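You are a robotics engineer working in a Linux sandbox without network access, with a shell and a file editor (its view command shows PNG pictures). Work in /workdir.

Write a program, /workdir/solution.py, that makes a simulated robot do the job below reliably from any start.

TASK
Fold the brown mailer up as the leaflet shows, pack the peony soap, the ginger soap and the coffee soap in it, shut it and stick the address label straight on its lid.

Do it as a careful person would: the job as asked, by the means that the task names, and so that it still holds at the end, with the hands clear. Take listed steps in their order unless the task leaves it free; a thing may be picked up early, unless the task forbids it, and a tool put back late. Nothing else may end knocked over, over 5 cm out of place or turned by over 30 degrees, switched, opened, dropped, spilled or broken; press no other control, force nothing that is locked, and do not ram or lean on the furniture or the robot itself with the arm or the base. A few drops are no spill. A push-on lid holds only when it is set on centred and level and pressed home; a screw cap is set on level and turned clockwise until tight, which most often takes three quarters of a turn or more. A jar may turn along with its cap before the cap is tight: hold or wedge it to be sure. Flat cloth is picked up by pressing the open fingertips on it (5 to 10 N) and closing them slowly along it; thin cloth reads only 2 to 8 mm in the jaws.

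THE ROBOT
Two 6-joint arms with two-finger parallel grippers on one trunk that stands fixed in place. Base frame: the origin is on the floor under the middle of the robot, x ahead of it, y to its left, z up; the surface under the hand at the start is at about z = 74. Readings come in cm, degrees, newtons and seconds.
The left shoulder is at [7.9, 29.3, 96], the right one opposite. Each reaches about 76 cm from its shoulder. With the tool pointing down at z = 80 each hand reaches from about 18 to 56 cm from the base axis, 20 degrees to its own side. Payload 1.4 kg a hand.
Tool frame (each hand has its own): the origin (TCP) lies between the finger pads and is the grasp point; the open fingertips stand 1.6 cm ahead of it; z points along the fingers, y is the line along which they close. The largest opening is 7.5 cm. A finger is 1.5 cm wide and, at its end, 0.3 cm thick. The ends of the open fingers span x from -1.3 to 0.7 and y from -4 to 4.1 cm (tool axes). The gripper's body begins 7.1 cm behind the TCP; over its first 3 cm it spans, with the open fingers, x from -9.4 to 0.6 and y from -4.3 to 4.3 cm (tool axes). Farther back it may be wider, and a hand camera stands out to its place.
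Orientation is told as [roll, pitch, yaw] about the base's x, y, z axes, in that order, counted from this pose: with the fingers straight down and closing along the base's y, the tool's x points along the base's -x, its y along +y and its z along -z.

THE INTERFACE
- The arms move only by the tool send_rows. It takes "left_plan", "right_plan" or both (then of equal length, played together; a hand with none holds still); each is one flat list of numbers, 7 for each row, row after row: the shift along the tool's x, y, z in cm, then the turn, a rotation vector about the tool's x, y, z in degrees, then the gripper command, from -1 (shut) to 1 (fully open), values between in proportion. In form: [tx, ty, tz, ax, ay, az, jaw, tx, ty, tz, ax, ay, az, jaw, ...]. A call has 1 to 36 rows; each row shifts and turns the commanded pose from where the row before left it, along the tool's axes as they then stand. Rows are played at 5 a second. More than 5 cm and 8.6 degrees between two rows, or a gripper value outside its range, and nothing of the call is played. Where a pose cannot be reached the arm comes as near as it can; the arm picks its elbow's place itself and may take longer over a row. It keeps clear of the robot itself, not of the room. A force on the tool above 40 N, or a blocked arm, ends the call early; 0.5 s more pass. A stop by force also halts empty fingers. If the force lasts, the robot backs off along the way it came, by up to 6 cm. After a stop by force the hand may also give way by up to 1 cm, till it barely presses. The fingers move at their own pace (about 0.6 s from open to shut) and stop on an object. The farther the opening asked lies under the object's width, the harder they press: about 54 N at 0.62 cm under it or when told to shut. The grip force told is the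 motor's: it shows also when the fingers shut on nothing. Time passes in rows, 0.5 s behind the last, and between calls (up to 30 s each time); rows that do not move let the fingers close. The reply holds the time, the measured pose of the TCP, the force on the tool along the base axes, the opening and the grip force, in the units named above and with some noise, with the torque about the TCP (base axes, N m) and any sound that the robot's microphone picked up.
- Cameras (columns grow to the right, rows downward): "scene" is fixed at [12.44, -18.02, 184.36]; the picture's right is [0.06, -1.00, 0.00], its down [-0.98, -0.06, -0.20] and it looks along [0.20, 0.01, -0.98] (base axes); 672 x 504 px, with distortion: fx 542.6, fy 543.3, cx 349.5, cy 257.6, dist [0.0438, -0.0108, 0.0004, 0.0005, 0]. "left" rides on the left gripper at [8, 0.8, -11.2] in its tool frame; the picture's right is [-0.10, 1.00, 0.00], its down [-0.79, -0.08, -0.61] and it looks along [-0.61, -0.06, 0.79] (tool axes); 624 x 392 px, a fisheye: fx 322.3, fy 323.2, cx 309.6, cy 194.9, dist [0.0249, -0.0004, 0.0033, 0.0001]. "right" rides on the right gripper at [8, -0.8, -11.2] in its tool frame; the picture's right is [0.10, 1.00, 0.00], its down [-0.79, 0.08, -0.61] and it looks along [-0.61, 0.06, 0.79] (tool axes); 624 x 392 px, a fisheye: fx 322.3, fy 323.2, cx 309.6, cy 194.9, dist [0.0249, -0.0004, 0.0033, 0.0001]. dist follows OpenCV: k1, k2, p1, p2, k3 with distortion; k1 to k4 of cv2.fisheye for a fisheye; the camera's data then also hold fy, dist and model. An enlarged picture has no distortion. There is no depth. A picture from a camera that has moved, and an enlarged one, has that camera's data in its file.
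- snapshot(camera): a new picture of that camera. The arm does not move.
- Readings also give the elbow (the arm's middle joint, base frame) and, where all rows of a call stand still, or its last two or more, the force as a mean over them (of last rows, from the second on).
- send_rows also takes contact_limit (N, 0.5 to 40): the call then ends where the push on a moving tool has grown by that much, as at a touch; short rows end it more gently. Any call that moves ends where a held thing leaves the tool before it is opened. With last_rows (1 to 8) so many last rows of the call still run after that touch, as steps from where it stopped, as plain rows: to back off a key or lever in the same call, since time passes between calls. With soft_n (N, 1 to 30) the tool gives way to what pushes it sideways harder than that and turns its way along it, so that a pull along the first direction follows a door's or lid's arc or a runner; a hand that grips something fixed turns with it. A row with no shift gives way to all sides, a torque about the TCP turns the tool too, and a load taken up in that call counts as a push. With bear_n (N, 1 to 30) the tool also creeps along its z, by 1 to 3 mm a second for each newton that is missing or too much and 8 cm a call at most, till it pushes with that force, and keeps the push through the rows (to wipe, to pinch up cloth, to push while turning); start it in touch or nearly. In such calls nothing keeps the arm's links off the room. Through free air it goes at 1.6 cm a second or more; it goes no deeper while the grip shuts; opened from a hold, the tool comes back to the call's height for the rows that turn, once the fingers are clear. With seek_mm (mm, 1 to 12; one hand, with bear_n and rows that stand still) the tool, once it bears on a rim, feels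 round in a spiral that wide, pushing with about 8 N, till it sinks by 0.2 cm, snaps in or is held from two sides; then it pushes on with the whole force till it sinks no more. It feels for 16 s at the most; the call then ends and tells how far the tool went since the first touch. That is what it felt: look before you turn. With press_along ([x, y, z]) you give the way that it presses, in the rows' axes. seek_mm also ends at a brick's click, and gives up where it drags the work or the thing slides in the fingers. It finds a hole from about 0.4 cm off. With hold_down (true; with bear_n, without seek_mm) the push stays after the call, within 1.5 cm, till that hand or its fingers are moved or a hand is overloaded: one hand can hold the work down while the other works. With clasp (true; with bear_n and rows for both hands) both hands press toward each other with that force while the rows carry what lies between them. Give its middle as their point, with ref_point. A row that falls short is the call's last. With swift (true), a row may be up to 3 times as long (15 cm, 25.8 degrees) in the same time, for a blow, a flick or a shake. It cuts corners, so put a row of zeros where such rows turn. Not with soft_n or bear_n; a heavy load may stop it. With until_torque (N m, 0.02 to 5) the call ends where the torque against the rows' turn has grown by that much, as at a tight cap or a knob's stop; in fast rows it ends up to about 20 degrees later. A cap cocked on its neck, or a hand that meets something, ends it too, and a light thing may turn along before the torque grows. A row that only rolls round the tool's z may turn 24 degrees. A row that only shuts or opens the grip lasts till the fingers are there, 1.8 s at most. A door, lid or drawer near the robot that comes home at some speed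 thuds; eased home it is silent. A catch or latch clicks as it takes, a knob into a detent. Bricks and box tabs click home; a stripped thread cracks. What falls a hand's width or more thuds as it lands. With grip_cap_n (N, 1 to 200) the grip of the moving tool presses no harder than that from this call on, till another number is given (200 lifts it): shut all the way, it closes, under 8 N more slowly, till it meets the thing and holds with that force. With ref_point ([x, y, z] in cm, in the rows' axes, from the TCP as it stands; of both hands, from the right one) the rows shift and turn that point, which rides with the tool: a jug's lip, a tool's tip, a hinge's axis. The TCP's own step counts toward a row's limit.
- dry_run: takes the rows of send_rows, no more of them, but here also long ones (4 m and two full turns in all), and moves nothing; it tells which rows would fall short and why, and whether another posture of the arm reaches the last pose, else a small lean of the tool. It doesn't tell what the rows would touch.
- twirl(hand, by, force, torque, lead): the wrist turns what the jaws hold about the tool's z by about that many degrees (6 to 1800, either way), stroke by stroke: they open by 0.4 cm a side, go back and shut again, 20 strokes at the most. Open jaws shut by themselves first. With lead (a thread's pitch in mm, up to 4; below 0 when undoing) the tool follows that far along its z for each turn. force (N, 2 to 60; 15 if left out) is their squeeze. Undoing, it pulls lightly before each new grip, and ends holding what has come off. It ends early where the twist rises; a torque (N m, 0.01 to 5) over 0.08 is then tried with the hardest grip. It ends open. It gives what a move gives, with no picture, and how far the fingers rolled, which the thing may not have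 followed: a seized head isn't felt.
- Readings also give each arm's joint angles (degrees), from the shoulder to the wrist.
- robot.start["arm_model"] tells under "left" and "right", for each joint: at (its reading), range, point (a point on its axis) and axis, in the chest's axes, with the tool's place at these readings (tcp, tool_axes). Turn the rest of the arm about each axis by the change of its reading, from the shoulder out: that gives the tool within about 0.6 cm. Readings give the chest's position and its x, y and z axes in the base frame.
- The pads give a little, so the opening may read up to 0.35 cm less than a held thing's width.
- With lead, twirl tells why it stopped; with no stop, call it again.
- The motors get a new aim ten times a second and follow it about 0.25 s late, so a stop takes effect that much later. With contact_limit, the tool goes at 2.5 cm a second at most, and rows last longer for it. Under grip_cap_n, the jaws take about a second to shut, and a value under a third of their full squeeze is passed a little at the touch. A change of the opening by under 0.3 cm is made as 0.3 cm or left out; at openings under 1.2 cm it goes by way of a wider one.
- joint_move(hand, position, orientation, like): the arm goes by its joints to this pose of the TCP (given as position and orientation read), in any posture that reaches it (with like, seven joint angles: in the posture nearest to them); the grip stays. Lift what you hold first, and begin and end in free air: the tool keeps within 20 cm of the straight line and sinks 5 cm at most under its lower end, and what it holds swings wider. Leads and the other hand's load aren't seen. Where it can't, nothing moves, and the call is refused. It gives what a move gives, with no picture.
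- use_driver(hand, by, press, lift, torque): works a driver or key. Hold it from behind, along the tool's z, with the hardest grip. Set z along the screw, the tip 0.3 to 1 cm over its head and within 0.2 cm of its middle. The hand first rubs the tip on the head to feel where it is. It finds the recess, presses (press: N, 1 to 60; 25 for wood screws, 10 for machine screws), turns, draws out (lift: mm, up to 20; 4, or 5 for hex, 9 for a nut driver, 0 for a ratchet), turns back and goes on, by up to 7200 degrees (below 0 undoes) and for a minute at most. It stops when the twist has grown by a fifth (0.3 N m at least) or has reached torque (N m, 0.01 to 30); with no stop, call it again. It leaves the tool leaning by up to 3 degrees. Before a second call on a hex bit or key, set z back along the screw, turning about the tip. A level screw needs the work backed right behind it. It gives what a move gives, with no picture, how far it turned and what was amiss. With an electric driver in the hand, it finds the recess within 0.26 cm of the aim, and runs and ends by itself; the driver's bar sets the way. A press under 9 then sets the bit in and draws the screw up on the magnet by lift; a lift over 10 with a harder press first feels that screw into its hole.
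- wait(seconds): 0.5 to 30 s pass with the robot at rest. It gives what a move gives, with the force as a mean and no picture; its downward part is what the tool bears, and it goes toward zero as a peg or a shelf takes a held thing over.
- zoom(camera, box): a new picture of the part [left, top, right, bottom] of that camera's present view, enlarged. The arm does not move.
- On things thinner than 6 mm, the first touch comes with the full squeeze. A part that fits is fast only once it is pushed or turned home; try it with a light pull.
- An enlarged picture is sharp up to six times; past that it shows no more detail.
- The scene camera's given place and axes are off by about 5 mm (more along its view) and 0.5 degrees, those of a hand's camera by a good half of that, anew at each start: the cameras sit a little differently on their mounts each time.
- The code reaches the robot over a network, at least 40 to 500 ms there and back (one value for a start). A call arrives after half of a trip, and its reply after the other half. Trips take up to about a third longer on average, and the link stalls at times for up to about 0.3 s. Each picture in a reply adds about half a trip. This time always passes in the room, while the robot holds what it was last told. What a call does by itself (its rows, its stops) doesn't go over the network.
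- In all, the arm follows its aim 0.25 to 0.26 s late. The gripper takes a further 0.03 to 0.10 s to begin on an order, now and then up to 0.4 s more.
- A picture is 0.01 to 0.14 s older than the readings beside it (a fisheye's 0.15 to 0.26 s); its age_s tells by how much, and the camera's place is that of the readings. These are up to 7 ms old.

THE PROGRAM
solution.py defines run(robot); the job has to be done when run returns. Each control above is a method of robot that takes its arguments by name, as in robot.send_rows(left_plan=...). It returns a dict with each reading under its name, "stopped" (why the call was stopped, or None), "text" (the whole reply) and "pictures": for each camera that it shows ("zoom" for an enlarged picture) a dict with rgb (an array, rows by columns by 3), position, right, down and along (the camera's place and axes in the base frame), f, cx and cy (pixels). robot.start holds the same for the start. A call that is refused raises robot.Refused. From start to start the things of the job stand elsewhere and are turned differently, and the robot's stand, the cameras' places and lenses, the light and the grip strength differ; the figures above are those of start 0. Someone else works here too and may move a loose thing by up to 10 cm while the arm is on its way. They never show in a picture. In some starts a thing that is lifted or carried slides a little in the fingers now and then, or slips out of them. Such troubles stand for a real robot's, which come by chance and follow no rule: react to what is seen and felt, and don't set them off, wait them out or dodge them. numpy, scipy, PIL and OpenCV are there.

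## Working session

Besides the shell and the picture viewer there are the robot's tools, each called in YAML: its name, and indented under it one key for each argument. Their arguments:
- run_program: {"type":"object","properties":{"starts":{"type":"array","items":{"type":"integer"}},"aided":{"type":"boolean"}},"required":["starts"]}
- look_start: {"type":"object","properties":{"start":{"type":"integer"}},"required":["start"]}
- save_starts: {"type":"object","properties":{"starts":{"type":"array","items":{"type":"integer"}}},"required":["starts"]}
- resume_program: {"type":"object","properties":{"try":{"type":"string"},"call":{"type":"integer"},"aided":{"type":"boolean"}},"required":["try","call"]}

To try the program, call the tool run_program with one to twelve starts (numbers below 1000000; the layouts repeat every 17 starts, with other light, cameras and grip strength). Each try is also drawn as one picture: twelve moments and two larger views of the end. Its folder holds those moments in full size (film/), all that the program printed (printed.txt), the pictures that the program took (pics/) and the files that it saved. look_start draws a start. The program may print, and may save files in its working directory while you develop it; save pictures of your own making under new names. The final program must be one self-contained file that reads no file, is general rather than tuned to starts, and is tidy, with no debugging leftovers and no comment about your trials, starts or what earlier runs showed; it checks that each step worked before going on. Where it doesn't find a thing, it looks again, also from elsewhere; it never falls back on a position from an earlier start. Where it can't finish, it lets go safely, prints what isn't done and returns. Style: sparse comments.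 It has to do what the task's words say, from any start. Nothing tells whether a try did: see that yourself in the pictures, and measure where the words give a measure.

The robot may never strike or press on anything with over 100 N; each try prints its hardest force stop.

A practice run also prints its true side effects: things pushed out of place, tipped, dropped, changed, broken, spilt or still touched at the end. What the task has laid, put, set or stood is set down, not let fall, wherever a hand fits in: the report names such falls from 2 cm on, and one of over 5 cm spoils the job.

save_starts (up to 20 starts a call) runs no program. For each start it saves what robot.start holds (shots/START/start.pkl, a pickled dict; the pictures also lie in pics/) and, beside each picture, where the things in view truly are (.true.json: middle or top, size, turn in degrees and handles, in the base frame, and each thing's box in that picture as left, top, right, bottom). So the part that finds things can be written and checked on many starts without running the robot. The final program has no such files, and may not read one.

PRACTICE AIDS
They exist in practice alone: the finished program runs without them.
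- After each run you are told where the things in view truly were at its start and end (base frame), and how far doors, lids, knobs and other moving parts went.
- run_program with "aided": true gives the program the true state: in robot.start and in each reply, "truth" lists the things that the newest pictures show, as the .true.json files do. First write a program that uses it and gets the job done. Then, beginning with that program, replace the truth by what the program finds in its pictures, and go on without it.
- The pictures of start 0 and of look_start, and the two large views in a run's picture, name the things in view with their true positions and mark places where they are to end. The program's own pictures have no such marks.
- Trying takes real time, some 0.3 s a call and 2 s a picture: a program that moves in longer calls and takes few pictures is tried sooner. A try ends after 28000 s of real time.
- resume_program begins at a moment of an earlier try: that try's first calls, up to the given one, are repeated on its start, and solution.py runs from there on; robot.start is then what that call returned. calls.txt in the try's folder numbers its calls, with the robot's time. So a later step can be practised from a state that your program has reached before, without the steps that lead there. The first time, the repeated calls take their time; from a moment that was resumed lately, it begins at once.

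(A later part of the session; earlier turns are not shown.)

```bash
cd /workdir && ls && cat resume.txt && cat build.sh && cat exp/e18.py && cat exp/h.py && wc -l src/*.py dev.py
```

```text
__pycache__
ana1.py
ana10.py
ana11.py
ana12.py
ana13.py
ana2.py
ana3.py
ana4.py
ana5.py
ana6.py
ana7.py
ana8.py
ana9.py
build.sh
dev.py
dry.py
exp
lag.pkl
lg.py
maps.py
mont.py
off.py
pics
pnp.pkl
rect0.py
relook.py
resume.txt
runs
shots
solution.py
src
start0
t1.py
t2.py
t3.py
tab.py
026_start10/ck_placed.pkl
#!/bin/bash
# build.sh exp/file.py [resume checkpoint] : sources + dev helpers + experiment -> solution.py
cd /workdir; cat src/[a-y]_*.py dev.py exp/h.py $1 > solution.py; python3 -m py_compile solution.py
if [ -n "$2" ]; then echo $2 > resume.txt; else rm -f resume.txt; fi
def run(robot):
    J,resumed=begin(robot)
    J.travel({'right':PARK})
    pry_front(J,'left')
    for h in HANDS:
        pry_back_ear(J,h)
        pry_side(J,h)
        J.travel({h:PARK})
    J.travel({'left':touch((-12,8,9),tilted(-90,25,-90),0)})
    fold_front(J,'left');J.travel({h:PARK for h in HANDS});after(J,'frontf',{'front':80},*HANDS)
    for h in HANDS:
        o=OTHER[h]
        hold_front(J,o);fold_front_ear(J,h);let_go_front(J,o)
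        J.travel({h:PARK,o:PARK});after(J,'fearf',{h+' front ear':93},h)
    for h in HANDS:
        o=OTHER[h]
        fold_back_ear(J,h)
        J.travel({h:PARK,o:PARK});after(J,'earf',{h+' back ear':90},h)
    ckpt(J,'ears')
    raise_back(J,'right')
    J.arms.wait(.5);S(J,'alone',['right'])
    J.track.may_have_moved(.4,1.5);J.look('left')
    ckpt(J,'back')
    roll_side(J,'left')
    ckpt(J,'squeezed')
    J.move({'left':at_side(9.8,2.2,0,27,0,(0,-18))},rest=2);S(J,'down',['left'],-1)
    J.move({'left':at_side(9.8,2.2,0,27,0)});J.arms.grip({'left':3});S(J,'open',[]);J.arms.wait(1);S(J,'open',[])

class Counted:
    def __init__(s,r,n=0): s.r=r;s.n=n;s.start=r.start;s.Refused=r.Refused;s.truth=r.start.get('truth');s.known={}
    def __getattr__(s,k):
        def f(**kw):
            s.n+=1;rep=getattr(s.r,k)(**kw)
            if 'truth' in rep: s.truth=rep['truth']
            return rep
        return f
def tru(J): return {'truth':J.robot.truth}
def ckpt(J,name):
    r=J.robot;J.robot=J.arms.robot=None;J.arms.reply={k:v for k,v in J.arms.reply.items() if k!='pictures'};J.ncalls=r.n
    dump(J.__dict__,f'ck_{name}.pkl');J.robot=J.arms.robot=r;print(f'== {name} call {r.n}',flush=True)
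def begin(robot):
    if not _os.path.exists('/workdir/resume.txt'): return Job(Counted(robot)),False
    J=Job.__new__(Job);J.__dict__.update(load('/workdir/runs/'+open('/workdir/resume.txt').read().strip()))
    J.robot=J.arms.robot=Counted(robot,J.ncalls)
    for a in J.arms.arm.values():
        if a.trim.ndim==1: a.trim=np.zeros((2,6));a.step=Step(a.__dict__.pop('goal'),a.jaw)
    return J,True
def S(J,tag,hands=HANDS,finger=0):
    out=[tag]
    for h in hands:
        A=J.arms[h];s=SIDE[h];T=J.at(h);G=Step(inv(J.place)@A.goal).mirrored(s).T
        tip=vec(.3,finger*(A.width/2+.12),1.6);tg=vec(.3,finger*(A.step.opening/2+.12),1.6)
        out.append(f"{h[0]}{apply(T,tip).round(1)} e{(apply(T,tg)-apply(G,tg)).round(1)}{twist_between(G,T)[3:].round()} x{(J.place[:3,:3].T@A.exerted(tip*(1,s,1))*(1,s,1)).round()} w{A.width:.1f}")
    t=truth_of(tru(J)).get('brown mailer')
    if t:
        D=inv(J.place)@on_table(*t['centre'][:2],t['yaw']+90)
        out.append(f"M{D[:2,3].round(1)} {heading(D):.0f}"+(f" tilt{t['tilt']} z{t['centre'][2]}" if t['tilt'] or t['centre'][2]>74.25 else ''))
    print(re.sub(r'\s+',' ',' '.join(out)),fmt_angles({k:v for k,v in true_angles(tru(J)).items() if abs(v-SHOWN.get(k,0))>1.5}),notes_of(J.arms.reply),flush=True)
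    SHOWN.update({k:v for k,v in true_angles(tru(J)).items() if abs(v-SHOWN.get(k,0))>1.5})
SHOWN={}
_look=Job.look
def logged_look(J,*sources,tag='',shapes=()):
    raw={};pic=View.__init__
    def grab(s,source,picture,arms): raw[source]=picture;pic(s,source,picture,arms)
    View.__init__=grab;views=[J.picture(s) for s in sources];View.__init__=pic
    r=J.arms.robot;J.arms.robot=None;J.arms.reply={k:v for k,v in J.arms.reply.items() if k!='pictures'}
    dump(dict(track=J.track,raw=raw,truth=r.truth,tag=tag,shapes=shapes),f'look_{r.n:03d}.pkl');J.arms.robot=r
    J.found=J.track.fit(views,shapes);ta=true_angles(tru(J))
    print(f'  look{r.n} {tag}',np.sum(list(J.found.values()),0),J.place[:2,3],'%.1f'%heading(J.place),' '.join(f'{short(k)}{J.angles[k]:.0f}/{v:.0f}' for k,v in ta.items() if abs(v-J.angles[k])>2.5),flush=True)
    return views
Job.look=logged_look
def cheat(J,sigma=1.5):
    J.track.expect(true_angles(tru(J)),sigma)
def calibrate(J):
    J.track.place=true_box(J.robot.start)
    J.arms.move({h:shifted(J.arms[h].goal,EZ*2) for h in HANDS})
    V=[]
    for yaw,lean,x,y,z in ((-80,15,0,17,12),(-20,10,-1,14,11),(-110,30,2,13,10)):
        J.move({h:touch((x,y,z),tilted(yaw,lean,-60)) for h in HANDS},rest=3,spin=40)
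        V+=J.look(*HANDS)
    for h in HANDS: J.track.fit_mount(h,[v for v in V if v.source==h])
    J.look(*HANDS)

_corr=Arm.correct
VERB=[0]
def corr(s):
    if VERB[0]: print('   settle',s.name[0],'%.2f'%s.miss(),s.kin.solve(s.reading_for(s.goal,0.))[0]-(s.q-s.PLAY*s.push()),s.way)
    _corr(s)
Arm.correct=corr
LOG=[]
_note=Arms.note
def note(s,reply):
    _note(s,reply)
    LOG.append({h:dict(aim=s[h].aim,read=s[h].read,goal=s[h].goal,way=s[h].way,f=reply[h+'_wrist_force'],t=reply[h+'_torque'],q=reply[h+'_joint angles'],w=s[h].width) for h in HANDS})
    LOG[-1]['text']=notes_of(reply)
    if reply.get('stopped') or 'as far as' in reply['text']: print('  !!',s.robot.n,notes_of(reply),flush=True)
    pickle.dump(LOG,open('log.pkl','wb'))
Arms.note=note
PARK=touch((0,17,13),tilted(-30,15,-60),7.5)
def after(J,tag,nominal,*src):
    J.track.expect(nominal,6)
    if 'DRY' not in globals():
        J.track.may_have_moved(.4,1.5);J.look(*src);S(J,tag,[])
        for k,v in nominal.items():
            if abs(true_angles(tru(J)).get(k,v)-v)>15: raise Failed(tag)
        cheat(J)
    else: print(tag)
  113 src/a_geom.py
   55 src/b_camera.py
  311 src/c_robot.py
  130 src/d_mailer.py
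  265 src/e_track.py
   85 src/h_job.py
  220 src/j_fold.py
   32 dev.py
 1211 total
```

```bash
cd /workdir && cat src/j_fold.py src/h_job.py
```

```text
STIFFNESS = {"front": 0.55, "back": 0.55, "lid": 0.5, "tuck": 0.48, "ear": 0.165, "wing": 0.27, "inner": 0.29}


def set_by(angle):
    """The angle to which a crease springs back after being bent so far."""
    return max(0.0, 0.6 * (angle - 15))


def resistance(kind, angle, rest):
    return STIFFNESS[kind] * max(0.0, angle - max(rest, set_by(angle)))


def sweep(start, end, step=10):
    return np.linspace(start, end, int(np.ceil(abs(end - start) / step)) + 1)


def lifted(step, by, opening=None):
    return Step(shifted(step.T, by), step.opening if opening is None else opening)


def pushing(frame, edge, outward, R, finger, depth, force=0.0, away=None, opening=5.0):
    """The step in which a finger lies against the outer face of a panel, depth inside a point of its edge.

    While the panel is still low the finger also bears on that edge, to carry it by friction.
    """
    edge = apply(frame, (*edge, CARD / 2))
    along, push = frame[:3, :3] @ vec(*outward, 0), frame[:3, 2]
    slant = min(0, wrap(atan2(R[:, 2] @ push, -R[:, 2] @ along) - 60) + 60)
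    down, side = push * sin(slant) - along * cos(slant), push * cos(slant) + along * sin(slant)
    away = max(-1.0, slant / 35) if away is None else away
    tip = edge + min(depth, (edge[2] - 0.6) / max(0.1, -down[2]) if slant else depth) * down - (0.25 + away) * side
    return touch(tip, R, opening, finger, force * push)


def land(job, steps):
    """Brings hands down gently until they press as their steps say."""
    job.move({h: [lifted(s, 1.5 * EZ), lifted(s, 0.8 * EZ)] for h, s in steps.items()}, speed=8, rest=1)
    job.arms.settle(*steps)
    job.move({h: [lifted(s, z * EZ) for z in (0.4, 0.1, -0.2)] + [lifted(s, 0).toward(s, x) for x in (0.3, 0.6, 1)]
              for h, s in steps.items()})


def hold_base(job, hand, x, y, R, opening):
    step = touch((x, y, CARD), R, opening, force=(0, 0, -22))
    job.travel({hand: lifted(step, 3 * EZ)})
    land(job, {hand: step})


def pry(job, hand, name, hinge, outward, length, postures, angle, enough):
    """Clamps a flap between a fingertip in its crease and one beyond its edge and rolls it up, till it stays up enough."""
    hinge, outward = vec(*hinge, CARD), vec(*outward, 0)
    axis, inner = np.cross(outward, EZ), -np.sign(postures[0][:, 1] @ outward)

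    def rolled(R, a, opening=None):
        step = touch(hinge, rot(axis, a - 2) @ R, opening or length - 0.3, inner, (0, 0, -12))
        step.opening -= 0 if opening else 0.3 + min(a / 10, 1)
        return step

    R = job.choose(hand, postures, lambda R: rolled(R, angle))
    turns = [a for a in (0, 0, 1, 2, 4, 7, *sweep(10, angle, 5)) if job.margin(hand, rolled(R, a)) > 2]
    down = touch(hinge - 0.35 * outward, rot(axis, -2.3) @ R, min(OPEN, length + 1.2), inner)
    rest = job.angles[own(hand, name)]
    for _ in range(5):
        if rest > enough:
            return
        job.travel({hand: lifted(down, (2.5 + length * sin(rest)) * EZ)})
        job.look(hand)
        land(job, {hand: Step(down.T, down.opening, (0, 0, -12))})
        job.move({hand: Step(down.T, length - 0.4, (0, 0, -12))}, rest=5, grip_cap_n=20)
        job.move({hand: [rolled(R, a) for a in turns]}, grip_cap_n=13)
        S(job, 'rolled', [hand], inner)
        if set_by(rest + angle) < enough:
            again = [rolled(R, a, OPEN) for a in (turns[-1], turns[-1], 3)] + [rolled(R, a) for a in (3, 3, 3, *turns[4:])]
            job.move({hand: again})
            S(job, 'again', [hand], inner)
        free = touch(hinge + 0.3 * EZ, rot(axis, turns[-1] - 2) @ R, OPEN, inner)
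        job.move({hand: [free, touch(hinge + 2 * EZ, rot(axis, 25) @ R, OPEN, inner), lifted(down, 7 * EZ, OPEN)]},
                 rest=2, grip_cap_n=200)
        job.track.may_have_moved(0.4, 1.5)
        rest = job.measure(hand, name, 0, 6, enough + 18, hand)
    if rest < enough:
        raise Failed(f"the {own(hand, name)} flap would not lift")


def pry_side(job, hand):
    pry(job, hand, "left inner", (0, INNER_Y), (0, 1), INNER_END - INNER_Y, [tilted(0, a, 0) for a in (10, 18, 26)], 55, 28)


def pry_back_ear(job, hand):
    pry(job, hand, "left back ear", (8.6, EAR_Y), (0, 1), EAR_END - EAR_Y, [tilted(0, a, 0) for a in (15, 22, 28)], 55, 14)


def pry_front(job, hand):
    pry(job, hand, "front", (-HALF_X, 6), (-1, 0), WALL, [tilted(-90, a, -90) for a in (12, 20, 27)], 48, 14)


def push_over(job, hand, name, kind, edge, outward, R, angle, depth):
    """Folds a raised flap over with the shut fingers, while the other hand holds the blank."""
    angles = job.angles_for(hand)
    rest = angles[name]
    lever = np.subtract(edge, PANELS[name][1]) @ outward - depth
    finger = np.sign(R[:, 1] @ vec(*outward, 0))

    def step(a, force=0.0, away=None):
        return pushing(fold({**angles, name: a})[name], edge, outward, R, finger, depth, force, away)

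    start = step(rest, away=0.8)
    job.travel({hand: lifted(start, 4 * EZ)})
    job.move({hand: lifted(start, 0.2 * EZ)}, speed=8, rest=1)
    job.arms.settle(hand)
    arc = [step(a, resistance(kind, a, rest) / lever) for a in (rest, rest, *sweep(rest, 60, 5), *sweep(70, angle))]
    job.move({hand: arc}, speed=8, rest=1)
    S(job, 'over', [hand], finger)
    back = [step(a, resistance(kind, a, set_by(angle)) / lever, 0.0) for a in sweep(angle, set_by(angle), 15)]
    clear = step(set_by(angle) - 8, away=1.0)
    job.move({hand: back + [clear, lifted(clear, 5 * EZ)]}, speed=12)


def fold_back_ear(job, hand):
    hold_base(job, OTHER[hand], 1, 5.5, tilted(0, 5, 0), 5)
    push_over(job, hand, "left back ear", "ear", (8.7, EAR_END), (0, 1), tilted(0, 30, -50), 168, 1.6)


def fold_front(job, hand):
    hold_base(job, OTHER[hand], 3.8, 5.5, tilted(0, 5, 0), OPEN)
    push_over(job, hand, "front", "front", (-HALF_X - WALL, 6.5), (-1, 0), rot(EY, -18) @ tilted(-90, 27, -90), 154, 1.8)


def on_front(angle, y, height, force=(0, 0, 0), opening=0.0, lean=20):
    """The step that has the front wall between the fingertips, at a height along the wall."""
    wall = fold({"front": angle})["front"]
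    return touch(apply(wall, (-HALF_X - height, y, CARD / 2)), rot(EY, angle - 90) @ tilted(-90, lean, -90), opening, force=force)


def hold_front(job, hand, y=5.5):
    rest = job.angles["front"]
    job.travel({hand: on_front(rest, y, 9, opening=3)})
    job.move({hand: on_front(rest, y, 4.3, opening=3)}, speed=10, rest=1)
    job.arms.grip({hand: 0})
    job.move({hand: on_front(88, y, 4.3, (0, 0, -10))}, speed=5, rest=1)


def let_go_front(job, hand, y=5.5):
    rest = job.angles["front"]
    job.move({hand: [on_front(rest, y, 4.3), on_front(rest, y, 4.3, opening=3), on_front(rest, y, 9, opening=3)]}, speed=12)


def fold_front_ear(job, hand):
    """Swings an ear of the standing front wall inward, while the other hand holds that wall."""
    R = tilted(0, 12, -90)
    rest = job.angles_for(hand)["left front ear"]

    def step(a, force=0.0, away=0.0):
        ear = fold({"front": 88, "left front ear": a})["left front ear"]
        behind = 0.45 + 1.7 * max(0, cos(a)) + away
        return touch(apply(ear, (-HALF_X - 3.8, EAR_Y + 3.4, CARD / 2 - behind)), R, 0, force=force * ear[:3, 2])

    start = step(rest, away=1.0)
    job.travel({hand: lifted(start, 5 * EZ)})
    job.move({hand: start}, speed=10, rest=1)
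    job.move({hand: [step(a, resistance("ear", a, rest) / 3.4) for a in sweep(rest, 170)]}, speed=8, rest=1)
    S(job, 'over')
    back = [step(a, resistance("ear", a, 93) / 3.4) for a in sweep(170, 93, 15)]
    clear = step(85, away=0.8)
    job.move({hand: back + [clear, lifted(clear, 5 * EZ)]}, speed=12)


def on_back_ear(angle, opening=0.0, bearing=False):
    """The step that has a standing back ear between the fingers, with the back wall raised by an angle."""
    grip = apply(fold({"back": angle, "left back ear": 90})["left back ear"], (HALF_X + 3.4, EAR_Y + 4.0, CARD / 2))
    arm = (grip - (HALF_X, 0, 0)) * (1, 0, 1)
    torque = resistance("back", angle, 0)
    force = torque / arm[0] * EZ if bearing else torque * np.cross(arm, EY) / dot(arm, arm)
    R, pad = tilted(0, 5 + 30 * (angle / 85) ** 1.5, 0), vec(-0.1, 0, 0.7)
    return Step(pose(grip - R @ pad, R), opening, force, pad)


def raise_back(job, hand):
    """Lifts the back wall by an ear and goes on holding it, and with it the blank."""
    hold_base(job, OTHER[hand], -0.5, 4.5, tilted(-90, 25, -90), 6)
    job.travel({hand: lifted(on_back_ear(0, 3.5), 4 * EZ)})
    job.move({hand: on_back_ear(0, 3.5)}, speed=10, rest=1)
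    job.arms.grip({hand: 0}, grip_cap_n=15)
    S(job, 'pinch', [hand])
    job.move({hand: [on_back_ear(a) for a in sweep(0, 45, 6)]}, rest=1)
    S(job, 'half', [hand])
    job.move({hand: [on_back_ear(a) for a in sweep(45, 85, 6)] + [on_back_ear(85, bearing=True)]}, rest=1)
    job.arms.grip({hand: 0}, grip_cap_n=200)
    S(job, 'back', [hand])
    job.track.expect({"back": 85}, 5)
    job.move({OTHER[hand]: [Step(job.at(OTHER[hand])), touch((-1, 6, 9), tilted(-90, 25, -90), 3), touch((-2, 21, 10), tilted(-40, 25, -40), 0)]})


def at_side(y, z, tilt, lean, opening, force=(0, 0)):
    """The step with the inner fingertip at a place in the box's cross-section."""
    return touch((0.3, y, z), rot(EX, -tilt) @ tilted(0, lean, 0), opening, -1, (0, *force))


def roll_side(job, hand):
    """Carries a side wall up by its corner, then rolls the inner wall over the ears till the fingers have both."""
    start = at_side(24.0, 0.8, 24, 15, 0)
    job.travel({hand: lifted(start, 5 * EZ)})
    job.move({hand: start}, speed=8, rest=1)
    job.arms.settle(hand)
    job.move({hand: at_side(18.4, 0.8, 26, 15, 0)}, speed=6, rest=1)
    S(job, 'under', [hand], -1)
    arc = [at_side(HALF_Y + 7.8 * cos(a), 0.2 + 7.8 * sin(a), 26 + a / 8, min(27, 15 + a / 4), max(0, (a - 70) / 14),
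                   (0.6 + a / 80) * vec(-sin(a), cos(a))) for a in sweep(7, 97, 6)]
    for part in (arc[:5], arc[5:11], arc[11:]):
        job.move({hand: part}, speed=8, rest=1)
        S(job, 'arc', [hand], -1)
    for y, z, tilt, opening, force in ((7.6, 7.8, 30, 3.9, (-1.5, -1.5)), (6.9, 6.0, 18, 4.2, (-1.5, -2)),
                                       (7.8, 3.9, 6, 3.1, (-1, -2)), (9.8, 2.2, 0, 1.0, (0, -5))):
        job.move({hand: at_side(y, z, tilt, 27, opening, force)}, speed=5, rest=1)
        S(job, 'roll', [hand], -1)
    job.robot.snapshot(camera=OTHER[hand])
    job.arms.grip({hand: 0})
    S(job, 'squeezed', [hand], -1)


def facing(along, closing):
    """Tool axes for fingers that point along one direction and close along another."""
    z = unit(along)
    y = unit(closing - z * dot(z, np.asarray(closing, float)))
    return np.column_stack([np.cross(y, z), y, z])


def tilted(yaw=0.0, lean=0.0, toward=0.0):
    """Tool axes: fingers down, turned by yaw, then leant so that they point toward a compass direction."""
    return rot(rot(EZ, toward) @ -EY, lean) @ rot(EZ, yaw) @ TOOL_DOWN


def touch(place, R, opening=None, finger=0, force=(0, 0, 0), torque=(0, 0, 0)):
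    """The step that puts a fingertip (1 or -1 along the tool's y, 0 for the middle) at a place."""
    tip = vec(0.3, finger * (opening / 2 + 0.12) if finger else 0, 1.6)
    return Step(pose(np.asarray(place, float) - R @ tip, R), opening, force, tip, torque)


def own(hand, name):
    """A panel's name, given its name in the mirror image that the hand's steps are written in."""
    return re.sub("left|right", lambda m: hand if m.group() == "left" else OTHER[hand], name)


class Job:
    def __init__(self, robot):
        self.robot = robot
        self.arms = Arms(robot)
        self.track = Tracker(self.arms)
        self.scene = Camera(robot.start["pictures"]["scene"])

    @property
    def place(self):
        return self.track.place

    @property
    def angles(self):
        return self.track.angles

    def picture(self, source):
        if source in HANDS:
            return View(source, self.robot.snapshot(camera=source)["pictures"][source], self.arms)
        uv = self.scene.project(apply(self.place, box_corners((-14, 28), (-26, 26), (0, 16))))
        low, high = np.clip([uv.min(axis=0), uv.max(axis=0)], 0, self.scene.size).astype(int).tolist()
        return View(source, self.robot.zoom(camera="scene", box=low + high)["pictures"]["zoom"], self.arms)

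    def look(self, *sources, shapes=()):
        views = [self.picture(source) for source in sources]
        self.found = self.track.fit(views, shapes)
        return views

    def measure(self, hand, name, guess, low, high, *sources):
        """Looks for a crease's angle. The name is the one in the hand's mirror image."""
        name = own(hand, name)
        self.look(*sources, shapes=[{name: a} for a in (guess, *np.arange(low, high + 1, 3))])
        return self.angles[name]

    def move(self, paths, **options):
        """Moves hands by steps in the mailer's frame. They are written for the left hand and mirrored for the right."""
        paths = {h: [step.mirrored(SIDE[h]) for step in as_steps(p)] for h, p in paths.items()}
        return self.arms.move(paths, self.place, **options)

    def at(self, hand):
        return Step(inv(self.place) @ self.arms[hand].at).mirrored(SIDE[hand]).T

    def angles_for(self, hand):
        """The creases' angles as they are in the mirror image that the hand's steps are written in."""
        return {name: self.angles[own(hand, name)] for name in CREASES}

    def travel(self, goals, height=9.0):
        """Moves hands over the mailer, with the fingertips at least this high on the way."""
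        paths = {}
        for hand, goal in goals.items():
            here = Step(self.at(hand), self.arms[hand].step.opening)
            up = [lifted(s, EZ * max(0, height + 1.6 - s.T[2, 3])) for s in (here, goal)]
            paths[hand] = up + [goal]
        self.move(paths, rest=2)

    def margin(self, hand, path):
        return min(self.arms[hand].margin(self.place @ step.mirrored(SIDE[hand]).T) for step in as_steps(path))

    def choose(self, hand, options, path):
        """The first option whose path the arm follows with ease, or else the one it follows best."""
        return max(options, key=lambda option: min(7.0, self.margin(hand, path(option))))
```

resume_program:
  try: "026_start10"
  call: 40
  aided: true

```text
start 10: the program ran to its end; ended at 317 s after 132 calls; force stops 1, the hardest at 43 N; side effects: parcel right back ear is still touched; parcel left inner is still touched; picture: runs/034_start10/film.png
truly, at the start (base frame, cm): brown mailer middle [37.3, -3.3, 74.1], turned -107.0 degrees; peony soap middle [35.1, 31.4, 75.0], turned -165.0 degrees; brown mailer inside top [37.7, -3.4, 74.3], turned -107.0 degrees; ginger soap middle [59.8, 26.1, 75.0], turned -124.0 degrees; coffee soap middle [49.0, 29.2, 75.0], turned -1.0 degrees; address label middle [38.6, -40.0, 81.6], turned -86.0 degrees; brown mailer right outer wall middle [33.2, -16.9, 74.1], turned to -0.0 degrees (shut 90.0, open 0.0); brown mailer front wall middle [28.4, -0.6, 74.1], turned to 0.0 degrees (shut 90.0, open 0.0); brown mailer right front ear middle [24.7, -13.2, 74.1], turned to -0.0 degrees (shut 90.0, open 0.0); brown mailer right wall top middle [32.1, -20.5, 74.1], turned to 0.0 degrees (shut 90.0, open 0.0); brown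 mailer back wall middle [46.2, -6.0, 74.1], turned to -0.0 degrees (shut 90.0, open 0.0); brown mailer right back ear middle [42.3, -18.5, 74.1], turned to 0.0 degrees (shut 90.0, open 0.0); brown mailer right inner wall middle [31.0, -24.0, 74.1], turned to 0.0 degrees (shut 90.0, open 0.0); brown mailer left front ear middle [32.3, 11.9, 74.1], turned to -0.0 degrees (shut 90.0, open 0.0); brown mailer left outer wall middle [41.4, 10.3, 74.1], turned to -0.0 degrees (shut 90.0, open 0.0); brown mailer right lid wing middle [51.4, -20.3, 74.1], turned to 0.0 degrees (shut 90.0, open 0.0)
truly, at the end (base frame, cm): brown mailer middle [37.0, -2.5, 74.2], turned -95.0 degrees; peony soap middle [35.1, 31.4, 75.0], turned -165.0 degrees; brown mailer inside top [37.4, -2.6, 74.3], turned -95.0 degrees; ginger soap middle [59.8, 26.1, 75.0], turned -124.0 degrees; coffee soap middle [49.0, 29.2, 75.0], turned -1.0 degrees; address label middle [38.6, -40.0, 81.6], turned -86.0 degrees; brown mailer right back ear middle [43.1, -13.6, 78.2], turned to 89.4 degrees (shut 90.0, open 0.0); brown mailer left inner wall middle [37.7, 5.8, 79.1], turned to 116.0 degrees (shut 90.0, open 0.0); brown mailer left wall top middle [37.9, 8.2, 81.3], turned to 22.6 degrees (shut 90.0, open 0.0); brown mailer left outer wall middle [37.9, 8.3, 77.6], turned to 89.7 degrees (shut 90.0, open 0.0); brown mailer left back ear middle [44.9, 7.3, 78.2], turned to 89.5 degrees (shut 90.0, open 0.0); brown mailer left front ear middle [33.6, 8.3, 78.0], turned to 89.4 degrees (shut 90.0, open 0.0); brown mailer right outer wall middle [35.8, -16.7, 74.2], turned to 0.0 degrees (shut 90.0, open 0.0); brown mailer right front ear middle [31.9, -12.5, 78.1], turned to 92.8 degrees (shut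 90.0, open 0.0); brown mailer back wall middle [45.7, -3.3, 76.1], turned to 34.7 degrees (shut 90.0, open 0.0); brown mailer right lid wing middle [52.1, -16.1, 81.4], turned to 0.1 degrees (shut 90.0, open 0.0)
truly, parts that move: brown mailer right outer wall turns from 90 (shut) to 0 (open) degrees: -0 at the start, -0.1 to 0.2 on the way, 0 at the end; brown mailer front wall turns from 90 (shut) to 0 (open) degrees: 0 at the start, 0 to 142 on the way, 73.3 at the end; brown mailer right front ear turns from 90 (shut) to 0 (open) degrees: -0 at the start, -13.3 to 172 on the way, 92.8 at the end; brown mailer right wall top turns from 90 (shut) to 0 (open) degrees: 0 at the start, -0.2 to 2 on the way, -0.1 at the end; brown mailer back wall turns from 90 (shut) to 0 (open) degrees: -0 at the start, -0 to 34.7 on the way, 34.7 at the end; brown mailer right back ear turns from 90 (shut) to 0 (open) degrees: 0 at the start, 0 to 172 on the way, 89.4 at the end; brown mailer right inner wall turns from 90 (shut) to 0 (open) degrees: 0 at the start, 0 to 65.3 on the way, 29.7 at the end; brown mailer left front ear turns from 90 (shut) to 0 (open) degrees: -0 at the start, -13.3 to 172 on the way, 89.4 at the end
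88 lfe172 
  look109  [230 270] [38.49 -1.47] 0.6 lfe96/93
fearf M[-0.2 -0.2] 0 lfe93 
over l[-5.4 5.7 4.5] e[0.6 0.2 0.1][-0. -0. -1.] x[ -0. -0. -11.] w0.3 r[-5.1 7.4 4.2] e[-0.1 0.1 0.2][0. 1. 1.] x[-4. -1. -3.] w0.0 M[ 0.4 -0.4] -2 rfe172 
  look120  [250 295] [38.04 -1.81] -0.4 
fearf M[-0. -0.1] 0 rfe93 
over l[8.5 6.7 1. ] e[-0.2 -0.1 -0.2][-0. 0. -0.] x[ 0. -1. -4.] w5.0 M[-0. -0.1] 0 F74 lbe170 
  look132  [239 304] [38.08 -1.91] -0.5 
earf M[-0.1 0. ] 0 lbe90 
over r[8.4 6.7 0.6] e[-0.3 -0.1 -0.5][-0. 1. 0.] x[-0. -0. -3.] w5.0 M[-0.1 0. ] 0 rbe172 
  look142  [273 314] [37.99 -1.71] -0.5 
earf M[ 0. -0.2] 1 rbe90 
== ears call 142
pinch r[ 8.6 10.3 3. ] e[-0.3 -0.2 -0.2][0. 0. 0.] x[ 0. 0. -1.] w0.3 M[ 0. -0.2] 1  
half r[ 6.3 11. 3.6] e[ 1. 0.5 -0.8][ 0. -1. 3.] x[-6. -0. 7.] w0.3 M[-0.7 -0.5] -3 B14 
back r[ 4.3 11.1 3.9] e[1.9 0.6 1. ][-1. -3. 4.] x[-2. -1. -5.] w0.2 M[-1.1 -0.6] -5 B34 
alone r[ 4.3 11.1 3.9] e[1.9 0.6 1. ][-1. -3. 4.] x[-2. -1. -6.] w0.2 M[-1.2 -0.6] -4  
  look154  [ 95 239] [37.14 -1.97] -3.6 B85/34
== back call 154
under l[-0.3 22.2 -0. ] e[-0.6 3.8 -0.8][7. 2. 2.] x[ 3. -12. -14.] w0.0 M[-0.3 -1.7] -0 li22 rbe93 
arc l[ 0.4 17.8 4.5] e[0.1 0.3 0.3][ 0. -0. -0.] x[ 2. -4. -4.] w0.0 M[-0.4 -1.9] -0 li56 lo7 lt8 
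arc l[ 0.7 14. 7.9] e[0.4 0.1 0.6][-0. -1. -0.] x[ 1. -4. -2.] w0.0 M[-0.5 -1.9] 1 li65 lo32 lt12 
arc l[0.8 9.7 8.9] e[ 0.5 -0.1 1. ][-1. -1. -0.] x[ 2. -5. -4.] w1.9 M[-0.5 -1.9] 1 li74 lo58 
roll l[0.7 7.1 9.1] e[ 0.4 -0.5 1.4][-2. -1. -1.] x[ 3. -5. -9.] w3.8 M[-0.5 -1.9] 1 lfe101 li99 lo62 
roll l[0.8 4.8 8.9] e[ 0.5 -2.1 3. ][-5. -2. -2.] x[ 4. -4. -13.] w4.1 M[-0.5 -1.9] 1 lfe137 lo77 
roll l[0.8 4.4 7.9] e[ 0.5 -3.4 4. ][-7. -3. -3.] x[ 7. -3. -19.] w3.0 M[-0.5 -1.9] 1 lfe161 lo85 
roll l[0.9 5.9 6.8] e[ 0.6 -3.9 4.6][-7. -2. -3.] x[ 10. -2. -29.] w1.0 M[-0.5 -1.9] 1 lfe164 li96 lo90 
squeezed l[1.1 6.7 6.6] e[ 0.8 -3.6 4.4][-6. -2. -3.] x[ 10. -1. -29.] w0.0 M[-0.5 -1.9] 1 lbe91 lo91 
== squeezed call 168
  !! 169 |stopped in row 4 (left hand): the force on the tool passed its limit at 43 N (the readings are from after the stop); the commanded pose is now the measured one
down l[1.3 6.2 7.1] e[0. 0. 0.][0. 0. 0.] x[ 0. -0. -1.] w0.0 M[-0.5 -1.9] 1 lfe118 lt10 |stopped in row 4 (left hand): the force on the tool passed its limit at 43 N (the readings are from after the stop); the commanded pose is now the measured one
open M[-0.1 -0.6] -1 lbe90 lfe90 li118 lt18 rbe89 
open M[-0.1 -0.5] -1 li116 lo90 lt22
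```

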